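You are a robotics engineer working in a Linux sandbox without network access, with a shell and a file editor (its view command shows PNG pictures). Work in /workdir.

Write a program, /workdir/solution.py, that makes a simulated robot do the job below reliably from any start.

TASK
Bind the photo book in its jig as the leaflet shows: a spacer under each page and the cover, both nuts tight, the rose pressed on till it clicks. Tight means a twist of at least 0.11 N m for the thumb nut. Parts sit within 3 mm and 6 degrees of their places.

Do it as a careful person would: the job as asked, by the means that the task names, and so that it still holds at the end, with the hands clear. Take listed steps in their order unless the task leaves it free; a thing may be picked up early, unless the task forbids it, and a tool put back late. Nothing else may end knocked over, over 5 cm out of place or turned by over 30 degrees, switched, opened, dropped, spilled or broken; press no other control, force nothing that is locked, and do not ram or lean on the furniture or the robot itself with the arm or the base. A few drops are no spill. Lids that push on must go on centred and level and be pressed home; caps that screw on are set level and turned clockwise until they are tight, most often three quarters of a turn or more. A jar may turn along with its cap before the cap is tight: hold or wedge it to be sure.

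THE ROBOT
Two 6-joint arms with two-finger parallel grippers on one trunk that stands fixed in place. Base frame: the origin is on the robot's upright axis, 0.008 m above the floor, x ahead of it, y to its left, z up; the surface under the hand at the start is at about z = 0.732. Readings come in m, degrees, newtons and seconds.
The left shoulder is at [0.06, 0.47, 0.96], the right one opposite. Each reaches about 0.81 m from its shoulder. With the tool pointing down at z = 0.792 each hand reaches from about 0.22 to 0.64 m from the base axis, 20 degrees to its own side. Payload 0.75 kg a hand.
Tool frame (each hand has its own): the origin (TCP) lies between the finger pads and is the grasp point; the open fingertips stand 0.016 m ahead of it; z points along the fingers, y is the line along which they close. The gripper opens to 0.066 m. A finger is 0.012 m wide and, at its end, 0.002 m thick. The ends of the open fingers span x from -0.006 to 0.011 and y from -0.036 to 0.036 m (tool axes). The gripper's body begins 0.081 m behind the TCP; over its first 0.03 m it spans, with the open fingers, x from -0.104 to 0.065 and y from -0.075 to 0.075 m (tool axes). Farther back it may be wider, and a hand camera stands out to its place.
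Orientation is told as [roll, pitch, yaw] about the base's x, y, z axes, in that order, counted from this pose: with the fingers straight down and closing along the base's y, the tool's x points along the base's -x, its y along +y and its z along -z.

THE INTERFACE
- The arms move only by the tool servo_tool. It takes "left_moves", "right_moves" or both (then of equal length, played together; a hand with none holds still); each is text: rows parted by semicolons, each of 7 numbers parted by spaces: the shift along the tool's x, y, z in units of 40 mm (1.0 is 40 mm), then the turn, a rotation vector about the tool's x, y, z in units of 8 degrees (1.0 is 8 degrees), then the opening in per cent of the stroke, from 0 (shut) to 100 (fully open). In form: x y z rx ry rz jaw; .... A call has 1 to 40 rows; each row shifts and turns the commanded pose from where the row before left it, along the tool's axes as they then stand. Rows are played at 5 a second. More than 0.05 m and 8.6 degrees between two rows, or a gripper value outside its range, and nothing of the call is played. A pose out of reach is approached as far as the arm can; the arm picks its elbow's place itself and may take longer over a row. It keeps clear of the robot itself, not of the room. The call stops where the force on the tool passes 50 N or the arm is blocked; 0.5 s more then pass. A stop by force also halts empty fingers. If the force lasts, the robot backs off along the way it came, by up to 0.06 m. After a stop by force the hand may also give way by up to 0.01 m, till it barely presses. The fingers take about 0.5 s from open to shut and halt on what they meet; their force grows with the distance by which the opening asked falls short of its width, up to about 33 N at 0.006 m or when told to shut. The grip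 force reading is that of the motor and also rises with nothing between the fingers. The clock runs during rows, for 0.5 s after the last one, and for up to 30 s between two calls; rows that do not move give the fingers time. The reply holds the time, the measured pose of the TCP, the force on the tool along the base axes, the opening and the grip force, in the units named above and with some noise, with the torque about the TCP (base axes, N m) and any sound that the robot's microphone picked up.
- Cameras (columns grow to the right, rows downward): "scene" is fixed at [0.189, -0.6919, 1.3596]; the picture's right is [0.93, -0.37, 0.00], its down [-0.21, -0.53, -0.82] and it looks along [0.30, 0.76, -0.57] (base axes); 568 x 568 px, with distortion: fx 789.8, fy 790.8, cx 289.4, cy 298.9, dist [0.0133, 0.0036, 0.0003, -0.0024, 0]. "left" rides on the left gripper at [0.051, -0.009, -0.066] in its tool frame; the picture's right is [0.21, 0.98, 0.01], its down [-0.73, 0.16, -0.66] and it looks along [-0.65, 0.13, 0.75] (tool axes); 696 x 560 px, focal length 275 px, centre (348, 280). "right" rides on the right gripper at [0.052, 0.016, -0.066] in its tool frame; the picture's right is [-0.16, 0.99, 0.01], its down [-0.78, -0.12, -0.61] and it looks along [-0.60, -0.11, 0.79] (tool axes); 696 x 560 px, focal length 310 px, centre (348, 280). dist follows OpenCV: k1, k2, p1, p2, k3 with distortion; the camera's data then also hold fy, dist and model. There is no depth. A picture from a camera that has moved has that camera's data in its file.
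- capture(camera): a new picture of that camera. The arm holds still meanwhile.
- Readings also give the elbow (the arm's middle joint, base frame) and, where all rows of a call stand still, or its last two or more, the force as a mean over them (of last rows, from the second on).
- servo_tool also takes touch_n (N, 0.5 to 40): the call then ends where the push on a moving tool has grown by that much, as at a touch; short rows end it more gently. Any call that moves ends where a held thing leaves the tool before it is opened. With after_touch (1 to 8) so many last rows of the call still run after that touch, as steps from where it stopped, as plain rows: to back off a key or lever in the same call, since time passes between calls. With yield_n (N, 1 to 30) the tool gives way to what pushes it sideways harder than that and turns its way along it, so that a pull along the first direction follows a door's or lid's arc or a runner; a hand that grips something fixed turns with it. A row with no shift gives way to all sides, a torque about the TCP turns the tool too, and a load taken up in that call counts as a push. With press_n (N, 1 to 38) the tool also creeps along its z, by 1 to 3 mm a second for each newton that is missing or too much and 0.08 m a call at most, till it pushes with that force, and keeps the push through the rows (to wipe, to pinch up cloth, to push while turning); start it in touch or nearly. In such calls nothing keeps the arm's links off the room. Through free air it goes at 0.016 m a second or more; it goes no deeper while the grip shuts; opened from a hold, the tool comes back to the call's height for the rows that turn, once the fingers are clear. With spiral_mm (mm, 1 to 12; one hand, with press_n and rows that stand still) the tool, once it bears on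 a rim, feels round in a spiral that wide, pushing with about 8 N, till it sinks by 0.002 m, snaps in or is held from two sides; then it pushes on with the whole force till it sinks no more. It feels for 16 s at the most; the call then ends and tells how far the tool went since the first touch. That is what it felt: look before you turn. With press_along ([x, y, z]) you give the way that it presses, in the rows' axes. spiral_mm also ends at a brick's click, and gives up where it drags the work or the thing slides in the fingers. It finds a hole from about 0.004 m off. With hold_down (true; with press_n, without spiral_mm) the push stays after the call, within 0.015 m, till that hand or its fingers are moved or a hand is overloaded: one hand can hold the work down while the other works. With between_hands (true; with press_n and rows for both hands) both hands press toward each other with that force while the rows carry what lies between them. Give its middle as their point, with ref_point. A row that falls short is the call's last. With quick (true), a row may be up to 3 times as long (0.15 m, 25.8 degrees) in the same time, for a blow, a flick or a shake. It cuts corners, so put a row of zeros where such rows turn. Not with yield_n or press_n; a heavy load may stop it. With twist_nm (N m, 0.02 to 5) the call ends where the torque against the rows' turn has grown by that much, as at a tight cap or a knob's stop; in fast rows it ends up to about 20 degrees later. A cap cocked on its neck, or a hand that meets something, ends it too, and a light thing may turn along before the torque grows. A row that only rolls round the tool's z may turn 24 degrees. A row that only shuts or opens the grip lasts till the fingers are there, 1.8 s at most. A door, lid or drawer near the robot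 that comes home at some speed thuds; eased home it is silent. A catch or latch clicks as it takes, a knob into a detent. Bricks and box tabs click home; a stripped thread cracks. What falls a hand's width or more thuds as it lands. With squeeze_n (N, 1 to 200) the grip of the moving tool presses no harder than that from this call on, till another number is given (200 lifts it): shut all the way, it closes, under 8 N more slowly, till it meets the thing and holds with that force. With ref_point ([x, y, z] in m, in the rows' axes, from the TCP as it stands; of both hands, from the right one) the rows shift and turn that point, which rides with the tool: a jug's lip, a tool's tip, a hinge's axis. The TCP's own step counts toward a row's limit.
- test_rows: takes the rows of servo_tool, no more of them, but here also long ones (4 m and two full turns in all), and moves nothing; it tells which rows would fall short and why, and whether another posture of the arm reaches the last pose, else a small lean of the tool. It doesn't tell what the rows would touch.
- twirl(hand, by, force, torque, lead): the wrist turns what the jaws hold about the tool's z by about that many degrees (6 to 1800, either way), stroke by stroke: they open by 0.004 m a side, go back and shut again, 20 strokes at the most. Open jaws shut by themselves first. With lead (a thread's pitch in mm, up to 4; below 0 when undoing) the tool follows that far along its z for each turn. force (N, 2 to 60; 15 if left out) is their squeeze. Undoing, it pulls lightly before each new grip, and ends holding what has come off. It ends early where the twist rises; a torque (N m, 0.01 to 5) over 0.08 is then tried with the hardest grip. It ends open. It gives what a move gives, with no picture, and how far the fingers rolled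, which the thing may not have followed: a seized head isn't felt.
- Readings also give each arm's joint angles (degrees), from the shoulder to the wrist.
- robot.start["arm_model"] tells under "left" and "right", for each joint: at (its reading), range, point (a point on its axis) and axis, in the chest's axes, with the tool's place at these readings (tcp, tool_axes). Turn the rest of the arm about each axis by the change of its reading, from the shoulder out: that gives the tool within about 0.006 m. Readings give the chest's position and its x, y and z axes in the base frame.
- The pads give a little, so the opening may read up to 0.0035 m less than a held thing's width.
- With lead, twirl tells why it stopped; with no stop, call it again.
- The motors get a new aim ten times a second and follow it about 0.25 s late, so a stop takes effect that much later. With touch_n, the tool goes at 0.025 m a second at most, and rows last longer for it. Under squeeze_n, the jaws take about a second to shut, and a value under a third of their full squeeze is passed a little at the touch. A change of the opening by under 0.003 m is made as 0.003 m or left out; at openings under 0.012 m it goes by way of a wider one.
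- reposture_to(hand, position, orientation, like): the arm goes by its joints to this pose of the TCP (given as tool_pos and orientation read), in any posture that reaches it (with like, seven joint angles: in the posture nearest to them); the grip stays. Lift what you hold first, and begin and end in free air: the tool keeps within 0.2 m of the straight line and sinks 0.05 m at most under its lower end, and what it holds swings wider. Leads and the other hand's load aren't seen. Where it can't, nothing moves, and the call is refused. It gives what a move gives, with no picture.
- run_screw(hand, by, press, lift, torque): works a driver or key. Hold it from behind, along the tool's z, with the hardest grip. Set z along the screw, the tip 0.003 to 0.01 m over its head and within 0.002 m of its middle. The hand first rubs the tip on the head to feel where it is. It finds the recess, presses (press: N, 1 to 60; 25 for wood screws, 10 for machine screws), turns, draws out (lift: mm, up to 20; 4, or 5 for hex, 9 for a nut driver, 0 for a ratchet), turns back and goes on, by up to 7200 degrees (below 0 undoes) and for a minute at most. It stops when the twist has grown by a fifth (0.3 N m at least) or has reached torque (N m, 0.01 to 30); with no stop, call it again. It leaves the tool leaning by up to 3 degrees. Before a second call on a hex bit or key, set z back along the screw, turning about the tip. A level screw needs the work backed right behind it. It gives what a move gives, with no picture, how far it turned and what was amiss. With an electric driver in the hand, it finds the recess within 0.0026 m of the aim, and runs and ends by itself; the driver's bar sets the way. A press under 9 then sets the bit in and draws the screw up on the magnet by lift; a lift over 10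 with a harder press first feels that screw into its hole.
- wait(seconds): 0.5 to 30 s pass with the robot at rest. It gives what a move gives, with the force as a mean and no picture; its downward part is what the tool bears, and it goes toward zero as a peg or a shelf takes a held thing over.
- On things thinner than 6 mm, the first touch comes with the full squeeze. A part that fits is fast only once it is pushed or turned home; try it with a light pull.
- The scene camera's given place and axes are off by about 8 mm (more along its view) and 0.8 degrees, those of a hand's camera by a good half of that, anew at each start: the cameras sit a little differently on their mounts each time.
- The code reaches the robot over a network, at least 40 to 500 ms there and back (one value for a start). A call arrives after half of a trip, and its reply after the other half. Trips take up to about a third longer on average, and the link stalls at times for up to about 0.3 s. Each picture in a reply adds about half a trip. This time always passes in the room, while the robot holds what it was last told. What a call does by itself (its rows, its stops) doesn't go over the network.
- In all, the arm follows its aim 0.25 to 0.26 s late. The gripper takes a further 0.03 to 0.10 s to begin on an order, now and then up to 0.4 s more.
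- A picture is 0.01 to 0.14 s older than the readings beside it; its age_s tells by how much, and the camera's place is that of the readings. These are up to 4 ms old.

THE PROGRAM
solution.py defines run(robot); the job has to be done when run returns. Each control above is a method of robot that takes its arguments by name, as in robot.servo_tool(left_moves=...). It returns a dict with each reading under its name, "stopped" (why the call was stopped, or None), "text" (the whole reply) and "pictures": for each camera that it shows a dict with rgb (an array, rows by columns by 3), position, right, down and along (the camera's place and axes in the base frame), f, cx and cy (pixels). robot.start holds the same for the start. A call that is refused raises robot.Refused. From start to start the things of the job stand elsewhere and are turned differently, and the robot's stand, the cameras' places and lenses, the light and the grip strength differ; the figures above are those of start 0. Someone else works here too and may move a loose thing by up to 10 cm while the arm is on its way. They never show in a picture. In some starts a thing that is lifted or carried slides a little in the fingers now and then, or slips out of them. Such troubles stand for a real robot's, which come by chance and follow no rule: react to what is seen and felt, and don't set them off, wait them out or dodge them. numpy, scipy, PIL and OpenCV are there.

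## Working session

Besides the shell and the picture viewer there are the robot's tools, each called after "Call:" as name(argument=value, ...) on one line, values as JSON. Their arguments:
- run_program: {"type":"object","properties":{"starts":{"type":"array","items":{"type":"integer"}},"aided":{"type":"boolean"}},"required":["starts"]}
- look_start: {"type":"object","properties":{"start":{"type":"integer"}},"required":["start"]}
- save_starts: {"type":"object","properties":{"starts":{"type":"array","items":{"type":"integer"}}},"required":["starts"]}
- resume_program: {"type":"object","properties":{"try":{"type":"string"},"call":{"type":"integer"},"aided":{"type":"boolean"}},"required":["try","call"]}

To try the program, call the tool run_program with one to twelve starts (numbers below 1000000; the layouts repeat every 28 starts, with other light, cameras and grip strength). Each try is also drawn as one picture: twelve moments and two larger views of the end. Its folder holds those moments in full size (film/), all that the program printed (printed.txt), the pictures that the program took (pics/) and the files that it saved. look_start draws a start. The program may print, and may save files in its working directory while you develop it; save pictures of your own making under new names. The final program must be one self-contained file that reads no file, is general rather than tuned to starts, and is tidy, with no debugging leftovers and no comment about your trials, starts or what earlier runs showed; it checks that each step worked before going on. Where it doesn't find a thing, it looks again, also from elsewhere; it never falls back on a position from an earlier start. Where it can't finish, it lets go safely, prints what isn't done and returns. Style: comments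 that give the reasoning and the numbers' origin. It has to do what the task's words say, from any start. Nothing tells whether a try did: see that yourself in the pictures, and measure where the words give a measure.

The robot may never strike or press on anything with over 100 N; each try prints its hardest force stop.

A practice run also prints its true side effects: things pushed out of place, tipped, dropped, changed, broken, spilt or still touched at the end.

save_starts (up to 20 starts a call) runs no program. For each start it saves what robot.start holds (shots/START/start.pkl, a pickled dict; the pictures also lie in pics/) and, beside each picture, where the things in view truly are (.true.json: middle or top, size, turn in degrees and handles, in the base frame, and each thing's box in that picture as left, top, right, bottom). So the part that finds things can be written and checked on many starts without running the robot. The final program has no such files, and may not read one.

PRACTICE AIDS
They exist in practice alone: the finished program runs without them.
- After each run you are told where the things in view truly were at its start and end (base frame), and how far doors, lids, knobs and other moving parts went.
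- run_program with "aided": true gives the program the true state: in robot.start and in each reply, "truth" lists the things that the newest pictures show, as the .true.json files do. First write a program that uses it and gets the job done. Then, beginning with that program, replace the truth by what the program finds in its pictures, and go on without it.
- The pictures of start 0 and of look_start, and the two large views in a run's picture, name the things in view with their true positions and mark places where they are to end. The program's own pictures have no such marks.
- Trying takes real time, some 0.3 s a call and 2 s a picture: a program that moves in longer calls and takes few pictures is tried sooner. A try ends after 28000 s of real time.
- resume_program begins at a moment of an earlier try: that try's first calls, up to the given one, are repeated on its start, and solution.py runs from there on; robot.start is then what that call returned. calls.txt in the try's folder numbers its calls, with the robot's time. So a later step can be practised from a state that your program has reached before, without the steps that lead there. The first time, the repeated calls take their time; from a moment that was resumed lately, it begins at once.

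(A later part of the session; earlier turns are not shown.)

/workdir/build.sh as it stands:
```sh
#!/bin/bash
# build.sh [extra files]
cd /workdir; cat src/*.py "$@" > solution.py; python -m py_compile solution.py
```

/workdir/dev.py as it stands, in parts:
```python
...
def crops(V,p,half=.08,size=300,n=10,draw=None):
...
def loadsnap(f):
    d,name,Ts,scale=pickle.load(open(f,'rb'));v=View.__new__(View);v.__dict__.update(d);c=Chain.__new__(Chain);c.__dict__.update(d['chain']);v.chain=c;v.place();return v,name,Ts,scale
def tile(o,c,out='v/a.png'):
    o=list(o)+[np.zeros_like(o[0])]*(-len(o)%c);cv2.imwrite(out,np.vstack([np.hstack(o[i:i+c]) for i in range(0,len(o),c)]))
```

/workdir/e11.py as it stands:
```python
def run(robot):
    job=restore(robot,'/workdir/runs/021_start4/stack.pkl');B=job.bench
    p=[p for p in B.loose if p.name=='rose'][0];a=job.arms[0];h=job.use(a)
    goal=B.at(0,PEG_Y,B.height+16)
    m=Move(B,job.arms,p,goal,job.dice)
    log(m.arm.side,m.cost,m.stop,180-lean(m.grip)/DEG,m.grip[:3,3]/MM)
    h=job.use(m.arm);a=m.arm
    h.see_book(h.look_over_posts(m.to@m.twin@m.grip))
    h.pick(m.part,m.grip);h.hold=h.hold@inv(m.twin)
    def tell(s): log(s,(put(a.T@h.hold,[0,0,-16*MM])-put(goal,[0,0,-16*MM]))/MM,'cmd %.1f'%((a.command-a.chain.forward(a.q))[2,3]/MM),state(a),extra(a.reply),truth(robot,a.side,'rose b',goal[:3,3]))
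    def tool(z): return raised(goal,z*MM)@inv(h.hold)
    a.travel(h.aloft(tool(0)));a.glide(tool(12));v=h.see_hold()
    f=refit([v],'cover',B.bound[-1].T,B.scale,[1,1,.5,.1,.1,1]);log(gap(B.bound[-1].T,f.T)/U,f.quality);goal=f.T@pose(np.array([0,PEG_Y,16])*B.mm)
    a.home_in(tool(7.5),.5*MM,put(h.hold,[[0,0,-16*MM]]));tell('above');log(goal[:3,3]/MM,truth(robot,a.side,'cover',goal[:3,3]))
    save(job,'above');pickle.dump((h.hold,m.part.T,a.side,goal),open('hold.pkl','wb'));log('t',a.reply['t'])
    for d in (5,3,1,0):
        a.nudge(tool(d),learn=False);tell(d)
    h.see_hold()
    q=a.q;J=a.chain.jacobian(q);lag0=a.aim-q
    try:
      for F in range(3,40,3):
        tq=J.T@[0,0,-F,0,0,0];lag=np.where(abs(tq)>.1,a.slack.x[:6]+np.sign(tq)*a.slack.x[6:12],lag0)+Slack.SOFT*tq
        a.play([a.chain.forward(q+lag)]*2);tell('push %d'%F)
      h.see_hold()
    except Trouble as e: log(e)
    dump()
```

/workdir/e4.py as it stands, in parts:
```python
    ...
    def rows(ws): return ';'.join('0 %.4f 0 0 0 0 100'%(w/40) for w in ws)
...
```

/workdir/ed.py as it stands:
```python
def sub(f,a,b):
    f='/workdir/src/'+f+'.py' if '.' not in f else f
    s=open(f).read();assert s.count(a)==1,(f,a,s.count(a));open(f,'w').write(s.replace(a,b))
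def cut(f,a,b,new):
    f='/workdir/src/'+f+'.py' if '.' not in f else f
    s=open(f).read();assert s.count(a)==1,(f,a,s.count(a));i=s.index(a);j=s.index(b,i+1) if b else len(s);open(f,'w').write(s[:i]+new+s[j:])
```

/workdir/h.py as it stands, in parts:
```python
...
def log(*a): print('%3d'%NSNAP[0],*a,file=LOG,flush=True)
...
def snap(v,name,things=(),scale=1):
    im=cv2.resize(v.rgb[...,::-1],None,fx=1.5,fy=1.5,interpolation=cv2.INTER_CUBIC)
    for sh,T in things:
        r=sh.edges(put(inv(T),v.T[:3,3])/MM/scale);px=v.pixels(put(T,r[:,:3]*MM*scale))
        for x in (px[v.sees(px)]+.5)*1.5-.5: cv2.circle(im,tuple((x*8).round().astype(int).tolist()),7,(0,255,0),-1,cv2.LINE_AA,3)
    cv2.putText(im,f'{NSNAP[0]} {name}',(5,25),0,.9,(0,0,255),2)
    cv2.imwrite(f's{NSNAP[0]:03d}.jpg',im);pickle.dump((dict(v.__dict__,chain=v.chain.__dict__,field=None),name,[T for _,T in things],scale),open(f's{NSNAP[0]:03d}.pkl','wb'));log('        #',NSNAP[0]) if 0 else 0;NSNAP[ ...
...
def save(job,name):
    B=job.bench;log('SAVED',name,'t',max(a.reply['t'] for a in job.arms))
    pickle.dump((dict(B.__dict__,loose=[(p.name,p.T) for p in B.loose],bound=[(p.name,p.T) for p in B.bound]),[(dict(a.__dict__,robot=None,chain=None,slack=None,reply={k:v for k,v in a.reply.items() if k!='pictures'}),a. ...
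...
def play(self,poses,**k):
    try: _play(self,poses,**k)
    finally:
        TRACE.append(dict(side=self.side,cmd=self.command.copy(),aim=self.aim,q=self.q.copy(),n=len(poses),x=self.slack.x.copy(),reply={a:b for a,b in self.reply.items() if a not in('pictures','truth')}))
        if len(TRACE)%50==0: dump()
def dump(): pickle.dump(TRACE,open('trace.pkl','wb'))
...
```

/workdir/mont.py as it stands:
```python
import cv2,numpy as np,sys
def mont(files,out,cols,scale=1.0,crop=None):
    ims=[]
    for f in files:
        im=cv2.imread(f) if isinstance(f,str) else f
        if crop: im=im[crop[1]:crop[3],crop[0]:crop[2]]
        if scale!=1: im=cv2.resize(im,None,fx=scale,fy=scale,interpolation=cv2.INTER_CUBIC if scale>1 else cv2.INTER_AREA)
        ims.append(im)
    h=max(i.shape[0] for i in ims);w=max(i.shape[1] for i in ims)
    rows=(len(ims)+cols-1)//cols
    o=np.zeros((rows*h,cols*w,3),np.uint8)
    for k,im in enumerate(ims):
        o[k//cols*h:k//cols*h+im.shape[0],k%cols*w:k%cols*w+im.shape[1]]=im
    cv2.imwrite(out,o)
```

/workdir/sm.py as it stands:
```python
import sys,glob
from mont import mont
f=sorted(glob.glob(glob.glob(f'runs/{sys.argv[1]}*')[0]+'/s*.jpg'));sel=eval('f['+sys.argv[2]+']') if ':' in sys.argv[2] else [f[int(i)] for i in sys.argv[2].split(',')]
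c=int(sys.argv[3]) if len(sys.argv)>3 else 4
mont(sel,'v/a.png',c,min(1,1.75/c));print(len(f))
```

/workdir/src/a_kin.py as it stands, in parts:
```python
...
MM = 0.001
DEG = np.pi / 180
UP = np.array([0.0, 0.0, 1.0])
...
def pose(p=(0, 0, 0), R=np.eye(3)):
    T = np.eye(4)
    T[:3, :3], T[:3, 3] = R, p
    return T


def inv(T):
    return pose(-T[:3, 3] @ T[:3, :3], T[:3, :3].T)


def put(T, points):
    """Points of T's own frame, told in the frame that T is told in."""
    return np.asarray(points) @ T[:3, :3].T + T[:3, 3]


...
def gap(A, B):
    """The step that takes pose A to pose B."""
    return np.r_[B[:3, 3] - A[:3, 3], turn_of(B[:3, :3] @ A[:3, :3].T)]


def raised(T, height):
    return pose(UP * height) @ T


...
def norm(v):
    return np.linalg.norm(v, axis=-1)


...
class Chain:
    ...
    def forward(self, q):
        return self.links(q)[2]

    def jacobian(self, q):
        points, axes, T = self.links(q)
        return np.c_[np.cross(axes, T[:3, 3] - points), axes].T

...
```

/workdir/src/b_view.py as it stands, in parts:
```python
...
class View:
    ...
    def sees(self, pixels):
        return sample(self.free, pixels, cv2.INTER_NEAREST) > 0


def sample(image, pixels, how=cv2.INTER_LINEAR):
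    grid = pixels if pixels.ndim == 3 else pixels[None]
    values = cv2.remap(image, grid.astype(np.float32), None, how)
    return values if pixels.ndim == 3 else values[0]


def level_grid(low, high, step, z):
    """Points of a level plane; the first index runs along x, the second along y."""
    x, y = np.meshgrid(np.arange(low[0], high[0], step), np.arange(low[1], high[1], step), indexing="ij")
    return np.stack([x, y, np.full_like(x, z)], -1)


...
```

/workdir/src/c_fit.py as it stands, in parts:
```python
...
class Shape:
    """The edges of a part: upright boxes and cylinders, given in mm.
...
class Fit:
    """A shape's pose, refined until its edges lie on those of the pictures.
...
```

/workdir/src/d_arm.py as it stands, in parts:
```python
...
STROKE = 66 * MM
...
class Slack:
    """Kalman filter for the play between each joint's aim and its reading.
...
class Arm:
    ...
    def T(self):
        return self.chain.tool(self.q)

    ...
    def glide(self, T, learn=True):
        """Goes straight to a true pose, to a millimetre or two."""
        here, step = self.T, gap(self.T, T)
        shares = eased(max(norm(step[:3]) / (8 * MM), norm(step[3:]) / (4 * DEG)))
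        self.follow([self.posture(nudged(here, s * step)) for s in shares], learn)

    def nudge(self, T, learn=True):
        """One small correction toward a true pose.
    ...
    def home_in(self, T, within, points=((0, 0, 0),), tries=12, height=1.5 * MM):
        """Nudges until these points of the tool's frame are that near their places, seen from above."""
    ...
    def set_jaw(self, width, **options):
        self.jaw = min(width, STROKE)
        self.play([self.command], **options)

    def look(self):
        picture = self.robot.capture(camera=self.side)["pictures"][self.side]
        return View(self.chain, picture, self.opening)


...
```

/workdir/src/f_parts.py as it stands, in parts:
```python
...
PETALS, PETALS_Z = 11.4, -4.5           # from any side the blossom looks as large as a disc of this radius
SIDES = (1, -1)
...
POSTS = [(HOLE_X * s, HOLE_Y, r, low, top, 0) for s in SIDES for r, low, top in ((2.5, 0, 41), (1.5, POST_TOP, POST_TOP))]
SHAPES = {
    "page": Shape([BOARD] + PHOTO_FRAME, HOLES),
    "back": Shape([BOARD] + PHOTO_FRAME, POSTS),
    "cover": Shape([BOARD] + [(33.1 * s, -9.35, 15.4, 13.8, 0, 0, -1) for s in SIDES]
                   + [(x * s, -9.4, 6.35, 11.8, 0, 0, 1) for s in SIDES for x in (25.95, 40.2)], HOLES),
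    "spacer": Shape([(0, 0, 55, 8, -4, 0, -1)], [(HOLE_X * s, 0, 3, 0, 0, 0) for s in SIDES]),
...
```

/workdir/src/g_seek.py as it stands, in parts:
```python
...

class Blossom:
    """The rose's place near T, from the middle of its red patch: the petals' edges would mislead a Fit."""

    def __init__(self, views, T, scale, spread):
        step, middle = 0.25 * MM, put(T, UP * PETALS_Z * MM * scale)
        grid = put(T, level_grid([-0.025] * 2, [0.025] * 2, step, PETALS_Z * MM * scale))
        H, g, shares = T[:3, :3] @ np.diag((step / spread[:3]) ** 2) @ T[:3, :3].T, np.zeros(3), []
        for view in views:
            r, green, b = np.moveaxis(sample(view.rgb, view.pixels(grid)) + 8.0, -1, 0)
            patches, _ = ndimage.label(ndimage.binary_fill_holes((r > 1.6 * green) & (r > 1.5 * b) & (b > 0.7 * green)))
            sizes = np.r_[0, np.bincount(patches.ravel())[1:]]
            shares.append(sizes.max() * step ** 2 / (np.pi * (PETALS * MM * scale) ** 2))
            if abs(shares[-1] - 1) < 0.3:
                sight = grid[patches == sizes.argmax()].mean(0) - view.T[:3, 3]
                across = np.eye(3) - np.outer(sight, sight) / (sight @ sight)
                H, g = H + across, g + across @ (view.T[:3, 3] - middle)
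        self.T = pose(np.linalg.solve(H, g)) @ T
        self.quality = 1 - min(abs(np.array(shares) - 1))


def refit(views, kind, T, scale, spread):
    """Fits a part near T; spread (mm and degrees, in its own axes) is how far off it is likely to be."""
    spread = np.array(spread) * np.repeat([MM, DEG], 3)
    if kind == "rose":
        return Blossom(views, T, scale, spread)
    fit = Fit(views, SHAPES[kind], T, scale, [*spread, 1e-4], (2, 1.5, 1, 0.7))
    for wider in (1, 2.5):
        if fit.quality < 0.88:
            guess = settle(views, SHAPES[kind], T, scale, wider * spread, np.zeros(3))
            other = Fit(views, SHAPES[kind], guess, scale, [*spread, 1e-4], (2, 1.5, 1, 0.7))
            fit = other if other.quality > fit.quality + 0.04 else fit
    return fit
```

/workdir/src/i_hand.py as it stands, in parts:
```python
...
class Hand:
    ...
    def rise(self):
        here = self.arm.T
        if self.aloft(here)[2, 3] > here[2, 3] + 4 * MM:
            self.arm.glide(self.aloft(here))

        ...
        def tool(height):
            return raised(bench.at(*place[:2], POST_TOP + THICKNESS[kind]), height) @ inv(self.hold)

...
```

```bash
cd /workdir && python3 - <<'EOF'
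from ed import *
cut('g_seek','class Blossom:','def refit','''class Blossom:
    """The rose's place near T, from the middle of its red patch: the petals' edges would mislead a Fit."""

    def __init__(self, views, T, scale, spread):
        step, radius, middle = 0.25 * MM, PETALS * MM * scale, put(T, UP * PETALS_Z * MM * scale)
        grid = put(T, level_grid([-0.025] * 2, [0.025] * 2, step, PETALS_Z * MM * scale))
        H, g, self.quality = T[:3, :3] @ np.diag((step / spread[:3]) ** 2) @ T[:3, :3].T, np.zeros(3), 0
        for view in views:
            pixels = view.pixels(grid)
            r, green, b = np.moveaxis(sample(view.rgb, pixels) + 8.0, -1, 0)
            seen = view.sees(pixels)
            patches, count = ndimage.label(ndimage.binary_fill_holes((r > 1.6 * green) & (r > 1.5 * b) & (b > 0.7 * green)))
            if count == 0:
                continue
            red = disc = patches == 1 + np.bincount(patches.ravel())[1:].argmax()
            for _ in range(30):         # what the fingers hide is taken to be as the disc has it
                centre = grid[red | (disc & ~seen)].mean(0)
                disc = norm(grid - centre) < radius
            agreement = (red & disc).sum() / (red | (disc & seen)).sum()
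            if agreement > 0.7:
                sight = (centre - view.T[:3, 3]) / norm(centre - view.T[:3, 3])
                across = np.eye(3) - np.outer(sight, sight)
                H, g, self.quality = H + across, g + across @ (centre - middle), max(self.quality, agreement)
        self.T = pose(np.linalg.solve(H, g)) @ T


''')
EOF
cat > t5.py <<'EOF'
from dev import *
o=[]
for f in sorted(glob.glob('runs/028_start4/s0*.pkl'))[1:]+sorted(glob.glob('runs/026_start4/s0*.pkl'))[7:10]:
    v,name,Ts,sc=loadsnap(f)
    if '026' in f: Ts=[v.tool@hold]
    b=refit([v],'rose',Ts[0],sc,[3,3,.1,1,1,1]);hold=inv(v.tool)@b.T
    print(name,hold[:3,3]/MM,b.quality);s=SHAPES['rose'].rows[:,:3]*MM*sc
    v.rgb[v.free==0,2]=120
    o+=crops([v],put(b.T,[0,0,-.004]),.02,380,1,[put(b.T,s)])
tile([(255*(i/255)**.6).astype(np.uint8) for i in o],4)
EOF
python3 t5.py
```

```text
see [-7.09  1.49 64.18] 0.9376061776061776
see [-3.66  2.21 34.35] 0.9255384615384615
hold [ 3.66 -2.58  4.39] 0.763357743422837
hold [ 3.67 -2.71  4.34] 0.7278833967046895
hold [ 3.59 -2.72  4.29] 0.7319899244332494
hold [ 3.59 -2.72  4.29] 0
hold [ 3.59 -2.72  4.29] 0
hold [ 3.59 -2.72  4.29] 0
```

View /workdir/v/a.png

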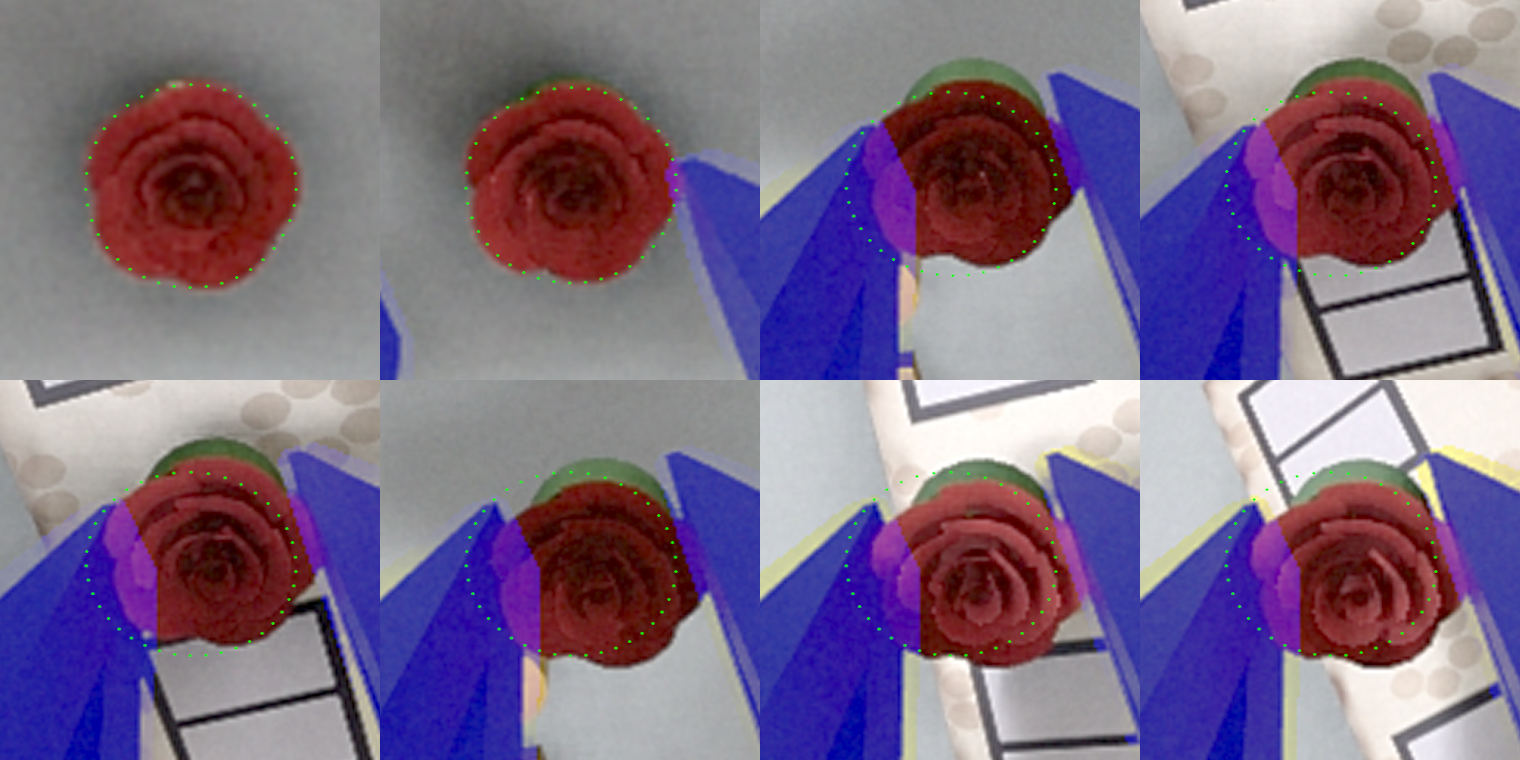

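```bash
cd /workdir && python3 - <<'EOF'
from dev import *
v,name,Ts,sc=loadsnap('runs/028_start4/s004.pkl')
c=v.pixels(put(Ts[0],[0,0,-.004])).round().astype(int)
print(v.rgb[c[1]+8,c[0]-50:c[0]+60:4].T)
print(v.rgb[c[1]-55:c[1]+50:4,c[0]+12].T)
EOF
```

```text
[[18 16 22 19 20 15 15 77 74 66 71 63 57 37 45 49 57 59 53 64 66 52 55  7 33 28 22 20]
 [15 14 18  6  6  0  0 12 11  7  8  6  7  0  2  5  7  5  4  8  7 12 47  4 20 22 20 18]
 [16 14 17  6  8  2  0 14  9  9  8  8  7  0  1  4  7  8  4  7 11 11 51  3 16 20 15 12]]
[[166 144 130 122  35  90  99  56  44  80  19  69  14  11  42  51  57  59  53  45  74 129 127 105 135 141 147]
 [161 138 123 115  54  40  22   5   2  18   0  11   0   0   5   5   6   9   5   2  55 126 125 101 131 136 141]
 [153 127 112 105  23  28  25   6   1  20   0  16   0   0   4   4   8   8   5   0  59 131 130 104 135 140 146]]
```

```bash
cd /workdir && python3 - <<'EOF'
from ed import *
sub('g_seek','''            patches, count = ndimage.label(ndimage.binary_fill_holes((r > 1.6 * green) & (r > 1.5 * b) & (b > 0.7 * green)))
''','''            red = seen & (r > 1.6 * green) & (r > 1.5 * b) & (b > 0.7 * green)
            patches, count = ndimage.label(ndimage.binary_fill_holes(red))
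''')
EOF
python3 t5.py
```

```text
see [-7.09  1.49 64.18] 0.9376061776061776
see [-3.63  2.06 34.35] 0.9366473263289948
hold [ 4.03 -0.72  4.46] 0.926062487871143
hold [ 4.29 -0.2   4.45] 0.9531071292413267
hold [ 4.2  -0.38  4.4 ] 0.9592846270928462
hold [ 1.41 -0.5   3.94] 0.9479589862642678
hold [1.5  0.07 3.96] 0.9524617996604414
hold [ 1.6  -0.14  3.97] 0.9594646271510516
```

View /workdir/v/a.png

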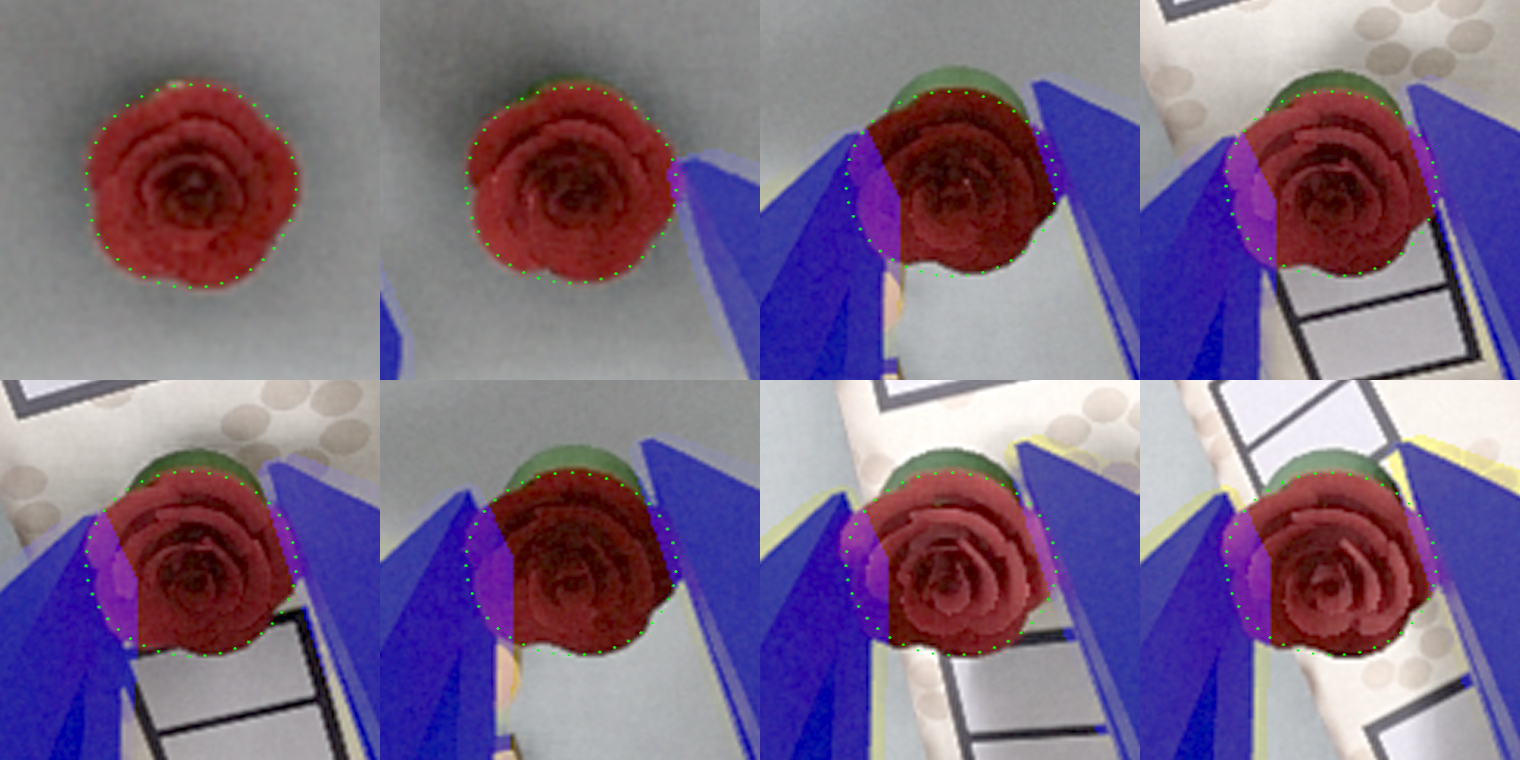

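```bash
cd /workdir && python3 - <<'EOF'
from ed import *
cut('e11.py','    q=a.q;J=a.chain','    dump()','''    a.set_jaw(a.opening+8*MM);tell('open');h.part=None;h.rise();a.set_jaw(STROKE);tell('up')
    v=a.look();f=refit([v],'rose',raised(goal,2*MM),B.scale,[.3,.3,3,1,1,1]);log(gap(goal,f.T)/U,f.quality);snap(v,'on',[(SHAPES['rose'],f.T)],B.scale)
    a.set_jaw(0,squeeze_n=200)
    R=a.T[:3,:3];tip=np.array([3.2,0,16.2])*MM;h.hold=pose(tip,R.T)
    def tool(z): return pose(goal[:3,3]+UP*z*MM-R@tip,R)
    a.glide(tool(12));a.home_in(tool(6),.6*MM,[tip]);tell('over');save(job,'over')
    for d in (4,2,0,-2):
        a.nudge(tool(d),learn=False);tell(d)
    q=a.q;J=a.chain.jacobian(q);lag0=a.aim-q
    try:
      for F in range(3,34,3):
        tq=J.T@[0,0,-F,0,0,0];lag=np.where(abs(tq)>.1,a.slack.x[:6]+np.sign(tq)*a.slack.x[6:12],lag0)+Slack.SOFT*tq
        a.play([a.chain.forward(q+lag)]*2);tell('push %d'%F)
    except Trouble as e: log(e)
    a.glide(tool(20));a.set_jaw(STROKE);tell('end')
    v=a.look();f=refit([v],'rose',raised(goal,2*MM),B.scale,[.3,.3,3,1,1,1]);log(gap(goal,f.T)/U,f.quality);snap(v,'on',[(SHAPES['rose'],f.T)],B.scale)
''')
EOF
./build.sh h.py e11.py
```

```text
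(no output)
```

Call:
resume_program(try="021_start4", call=331, aided=true)

```text
start 4: the program ran to its end; ended at 589 s after 77 calls; force stops 1, the hardest at 50 N; side effects: none; picture: runs/029_start4/film.png
truly, at the start (base frame, m): spacer strip middle [0.308, 0.045, 0.745], turned 1.0 degrees; book page middle [0.523, 0.164, 0.746], turned -97.0 degrees; spacer strip middle [0.322, 0.013, 0.745], turned 10.0 degrees; book page middle [0.323, -0.237, 0.747], turned -89.0 degrees; spacer strip middle [0.308, -0.063, 0.745], turned -2.0 degrees; book page middle [0.427, 0.182, 0.746], turned 83.0 degrees; spacer strip middle [0.313, -0.102, 0.745], turned 2.0 degrees; book page middle [0.338, 0.197, 0.746], turned -110.0 degrees; spacer strip middle [0.311, -0.144, 0.745], turned 21.0 degrees; book cover middle [0.423, -0.217, 0.747], turned 83.0 degrees; thumb nut middle [0.24, -0.212, 0.739], turned -65.0 degrees; thumb nut middle [0.502, -0.09, 0.739], turned 144.0 degrees; rose button middle [0.553, -0.118, 0.741], turned -178.0 degrees; lace reel middle [0.46, -0.388, 0.741], turned 65.0 degrees; pink mailer left inner wall middle [0.302, -0.416, 0.734], turned to -0.0 degrees (shut 90.0, open 0.0); pink mailer left wall top middle [0.312, -0.447, 0.734], turned to -0.0 degrees (shut 90.0, open 0.0)
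truly, at the end (base frame, m): book page middle [0.436, -0.03, 0.743], turned -88.0 degrees; spacer strip middle [0.457, -0.029, 0.765], turned 92.0 degrees; book page middle [0.437, -0.03, 0.75], turned -88.0 degrees; book page middle [0.437, -0.031, 0.756], turned -88.0 degrees; book page middle [0.438, -0.03, 0.763], turned -88.0 degrees; book cover middle [0.438, -0.031, 0.77], turned -88.0 degrees; rose button middle [0.43, -0.031, 0.777], turned -92.0 degrees; book back board middle [0.437, -0.031, 0.756], turned -88.0 degrees; board rest middle [0.31, -0.042, 0.738], turned 1.0 degrees; board rest middle [0.372, -0.222, 0.738], turned -75.0 degrees; board rest middle [0.429, 0.179, 0.738], turned -102.0 degrees; chimney middle [0.363, 0.391, 0.748], turned -114.0 degrees; shop counter middle [0.277, 0.362, 0.748], turned -70.0 degrees; shop base middle [0.313, 0.529, 0.74], turned -125.0 degrees; dress form middle [0.337, 0.352, 0.749], turned -124.0 degrees; book leaflet middle [0.708, 0.05, 0.865], turned -88.0 degrees
truly, parts that move: pink mailer left inner wall turns from 90 (shut) to 0 (open) degrees: -0 at the start, -0 to -0 on the way, -0 at the end; pink mailer left wall top turns from 90 (shut) to 0 (open) degrees: -0 at the start, -0 to -0 on the way, -0 at the end
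```

```bash
cd /workdir && d=$(ls -d runs/* | tail -1); echo $d; cat $d/log.txt | sed 's/M \[[^]]*\]//' | cut -c1-220; cat $d/printed.txt | tail -3
```

```text
runs/029_start4
  0 right 0.8888888888888893 False 10.000000000000028 [-3.9  -0.51  2.63]
  0     book [-0.61 -0.24  0.18  0.03  0.02 -0.18] q0.96 [-0.28  0.09 -0.14] q0.84 0.93
  1     see rose True [-0.09 -0.12  0.    0.    0.    0.  ] q0.94
  2     see rose True [-0.5  -0.11  0.05  0.    0.    0.  ] q0.94
  3       home 1 [ 0.37  0.92  0.97  0.41 -0.29 -0.34]
  3       home 3 [ 0.08  0.12 -0.52  0.18 -0.13 -0.33]
  3     shut op 19.2 gf 33.5 F [-13.6, -10.7, 3.9] 
  3     hold [ 0.5   0.74 -0.06  0.    0.    0.  ] q0.93 op19.2
  4     hold [ 0.38  0.18 -0.12  0.    0.    0.  ] q0.95 op19.2
  5 [-0.12 -0.32 -0.01  0.04 -0.   -0.05] 0.9582869224004682
  5       home 6 [-0.55  0.19  0.23 -0.07 -0.35  0.24]
  5 above [-0.45  0.17  7.72] cmd 0.2 op 19.2 gf 33.2 F [-1.0, -1.4, 1.8]  [] ([0.428, -0.031, 0.785], -92.0, 0, [0.777, 0.793])
  5 [428.71 -29.02 783.67] ([0.436, -0.031, 0.77], -88.0, 0, [0.767, 0.774])
  5 SAVED above t 556.7
  5 t 556.7
  5 5 [0.76 0.24 5.75] cmd -3.9 op 19.2 gf 33.3 F [1.8, 3.0, 3.8]  [] ([0.429, -0.031, 0.783], -92.0, 0, [0.775, 0.791])
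  5 3 [ 0.81 -0.67  2.52] cmd 1.4 op 19.2 gf 33.1 F [-12.7, -14.7, 1.6]  [] ([0.429, -0.031, 0.78], -92.0, 0, [0.772, 0.788])
  5 1 [ 0.09 -0.17  1.72] cmd 0.8 op 19.2 gf 33.2 F [-11.8, -13.2, 2.4]  [] ([0.429, -0.031, 0.779], -92.0, 0, [0.771, 0.787])
  5 0 [-0.02 -0.4   1.  ] cmd 0.5 op 19.2 gf 32.9 F [-11.3, -12.9, 4.2]  [] ([0.429, -0.031, 0.779], -92.0, 0, [0.771, 0.786])
  5     hold [ 0.05 -0.13  0.03  0.    0.    0.  ] q0.96 op19.2
  6 open [ 0.43 -1.1   0.89] cmd 0.6 op 27.2 gf 0.0 F [2.8, 1.2, 1.1]  [] ([0.429, -0.031, 0.779], -92.0, 0, [0.771, 0.786])
  6 up [-0.14 -2.44 17.05] cmd 19.2 op 66.0 gf 0.0 F [-0.3, -0.1, -8.6]  [] ([0.429, -0.031, 0.779], -92.0, 0, [0.771, 0.786])
  6 [ 0.52 -0.17  1.92  0.    0.    0.  ] 0.9335845501648611
  7       home 2 [-0.24 -0.13 -0.29  0.19 -0.29 -0.16]
  7 over [-0.07 -0.04  5.72] cmd 9.6 op 0.0 gf 25.6 F [-3.1, -4.1, -2.3]  [] ([0.429, -0.031, 0.779], -92.0, 0, [0.771, 0.786])
  7 SAVED over t 571.1
  7 4 [0.5  0.41 5.64] cmd 11.3 op 0.0 gf 25.4 F [11.3, 12.4, -4.1]  [] ([0.429, -0.031, 0.779], -92.0, 0, [0.771, 0.786])
  7 2 [0.43 0.72 2.37] cmd 8.3 op 0.0 gf 26.0 F [11.8, 12.3, -1.6]  [] ([0.429, -0.031, 0.779], -92.0, 0, [0.771, 0.786])
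  7 0 [0.34 0.62 2.07] cmd 8.1 op 0.0 gf 25.8 F [8.7, 10.2, -1.6]  [] ([0.429, -0.031, 0.779], -92.0, 1, [0.771, 0.786])
  7 -2 [1.05 1.44 0.63] cmd 1.1 op 0.0 gf 26.1 F [10.8, 12.2, 4.6]  ['heard: snap'] ([0.429, -0.031, 0.777], -92.0, 0, [0.769, 0.785])
  7 push 3 [1.13 1.48 0.54] cmd -9.1 op 0.0 gf 26.4 F [4.3, 3.9, 8.6]  [] ([0.429, -0.031, 0.777], -92.0, 0, [0.769, 0.785])
  7 push 6 [0.48 1.06 0.44] cmd -15.3 op 0.0 gf 26.0 F [-4.9, -5.9, 11.9]  [] ([0.429, -0.031, 0.777], -92.0, 1, [0.769, 0.785])
  7 push 9 [0.56 0.9  0.25] cmd -21.2 op 0.0 gf 25.9 F [9.4, 10.2, 16.9]  [] ([0.429, -0.032, 0.777], -92.0, 1, [0.769, 0.785])
  7 push 12 [0.46 0.8  0.25] cmd -27.4 op 0.0 gf 26.1 F [0.8, 1.2, 19.8]  [] ([0.429, -0.032, 0.777], -92.0, 1, [0.769, 0.785])
  7 push 15 [0.41 0.64 0.02] cmd -33.2 op 0.0 gf 25.6 F [11.9, 12.4, 24.2]  [] ([0.428, -0.032, 0.777], -92.0, 1, [0.769, 0.785])
  7 push 18 [ 0.05  0.35 -0.27] cmd -38.8 op 0.0 gf 25.7 F [2.5, 3.1, 27.1]  [] ([0.428, -0.032, 0.777], -92.0, 1, [0.768, 0.785])
  7 push 21 [-0.03  0.24 -0.27] cmd -44.7 op 0.0 gf 26.0 F [9.3, 9.3, 30.9]  [] ([0.428, -0.032, 0.776], -92.0, 1, [0.768, 0.785])
  7 push 24 [0.24 0.19 0.21] cmd -51.1 op 0.0 gf 25.7 F [-0.2, -0.5, 35.7]  [] ([0.428, -0.032, 0.777], -92.0, 1, [0.769, 0.785])
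  7 push 27 [0.24 0.19 0.21] cmd -56.8 op 0.0 gf 25.2 F [7.5, 8.4, 40.4]  [] ([0.428, -0.032, 0.777], -92.0, 1, [0.769, 0.785])
  7 the right arm stopped short: stopped in row 2 (right hand): the force on the tool passed its limit at 50 N (the readings are from after the stop); the commanded pose is now the measured one
  7 end [-1.13  0.1  20.9 ] cmd 15.0 op 66.0 gf 0.0 F [2.3, 3.5, -6.7]  ['stops so far: 1, the hardest at 50 N'] ([0.43, -0.031, 0.777], -92.0, 0, [0.77, 0.785])
  7 [ 0.98 -0.24  0.91  0.    0.    0.  ] 0.9176915799432356
```

```bash
cd /workdir && python3 sm.py 021_start14 30,34,35,39,41,49 3
```

```text
100
```

View /workdir/v/a.png

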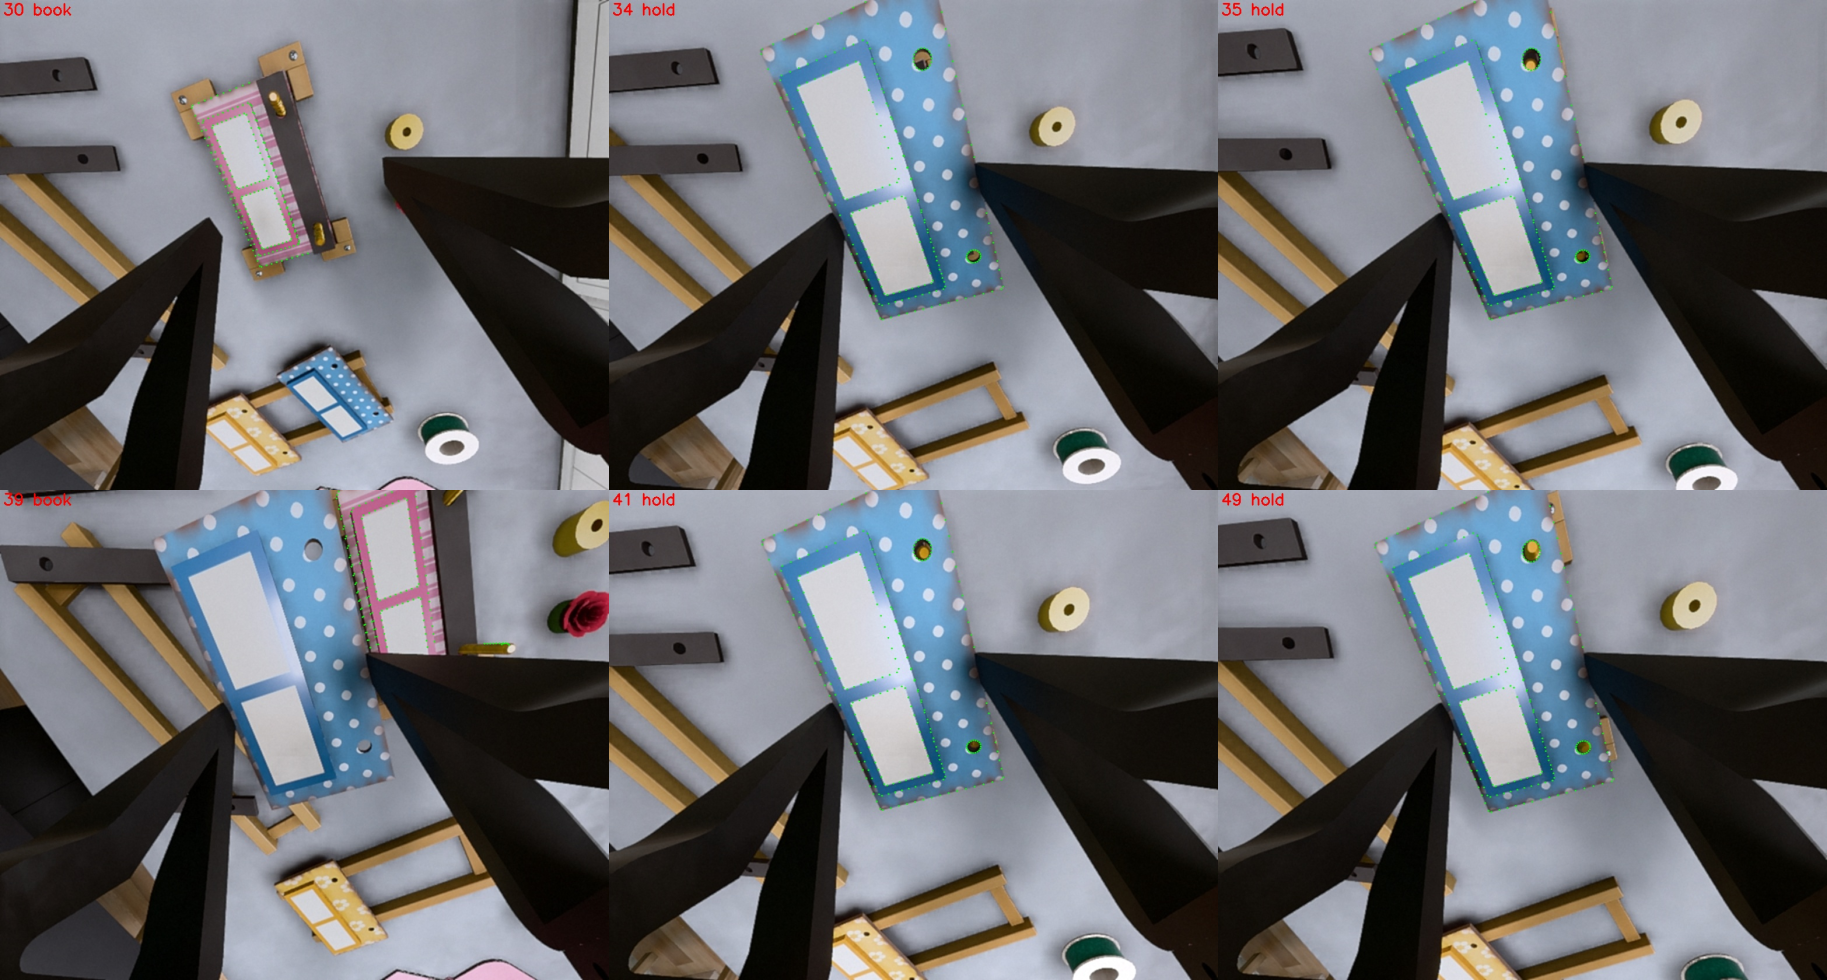

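```bash
cd /workdir && cat > t5.py <<'EOF'
from dev import *
o=[]
def posts(v,T,sc,h):
    bare = Shape([], [(x, y, r, max(low, h), top, 0) for x, y, r, low, top, _ in POSTS])
    return Fit([v], bare, T, sc,[0.5 * MM, 0.5 * MM, 0.1 * MM, .1*DEG,.1*DEG, 0.6 * DEG, 1e-4], (1, 0.7))
a=np.linspace(0,2*np.pi,20);c=lambda x,r,z:np.c_[x+r*np.cos(a),20+r*np.sin(a),a*0+z]*MM
for run,k0,ks,h in (('021_start14',30,(35,37,41,45,49),11),('021_start2',88,(93,95,99,101),32)):
    v,_,Ts,sc=loadsnap(f'runs/{run}/s{k0:03d}.pkl');f=posts(v,Ts[1],sc,h);print(gap(Ts[1],f.T)/U,f.quality);B=f.T
    for s in SIDES:
      row=[]
      for k in (k0,)+ks:
        v,_,T2,sc=loadsnap(f'runs/{run}/s{k:03d}.pkl')
        row+=crops([v],put(B,np.array([36*s,20,44.2])*MM*sc),.006,290,1,[put(B,c(36*s,1.5,44.2)*sc)]) or [np.zeros((290,290,3),np.uint8)]
        if k!=k0: print(k,s,put(inv(B)@T2[0],np.array([36*s,20,-3])*MM*sc)/MM-np.array([36*s,20,44.2])*sc)
      o+=row+[row[0]*0]*(6-len(row))
tile([(255*(i/255)**.6).astype(np.uint8) for i in o],6)
EOF
python3 t5.py
```

```text
[ 0.52 -0.33 -0.01  0.01  0.03 -0.22] 0.8703137761405997
35 1 [-1.79  2.21 -1.18]
37 1 [-1.44  2.09 -1.01]
41 1 [-0.92  2.48 -0.32]
45 1 [-0.5   0.69 -3.35]
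49 1 [ 0.39  0.09 -5.84]
35 -1 [-1.79  1.45 -1.28]
37 -1 [-1.44  1.82 -1.07]
41 -1 [-0.92  2.82 -0.28]
45 -1 [-0.5   0.44 -3.03]
49 -1 [ 0.39 -0.35 -6.15]
[-0.05 -0.22 -0.02  0.    0.    0.13] 0.885509499467363
93 1 [-1.27  2.46 -0.14]
95 1 [-1.27  0.99 -0.62]
99 1 [-1.22  1.41 -0.84]
101 1 [ 1.96 -1.1  -8.59]
93 -1 [-1.27  2.51 -0.28]
95 -1 [-1.26  1.07  0.12]
99 -1 [-1.22  1.38 -0.7 ]
101 -1 [ 1.97 -1.11 -7.91]
```

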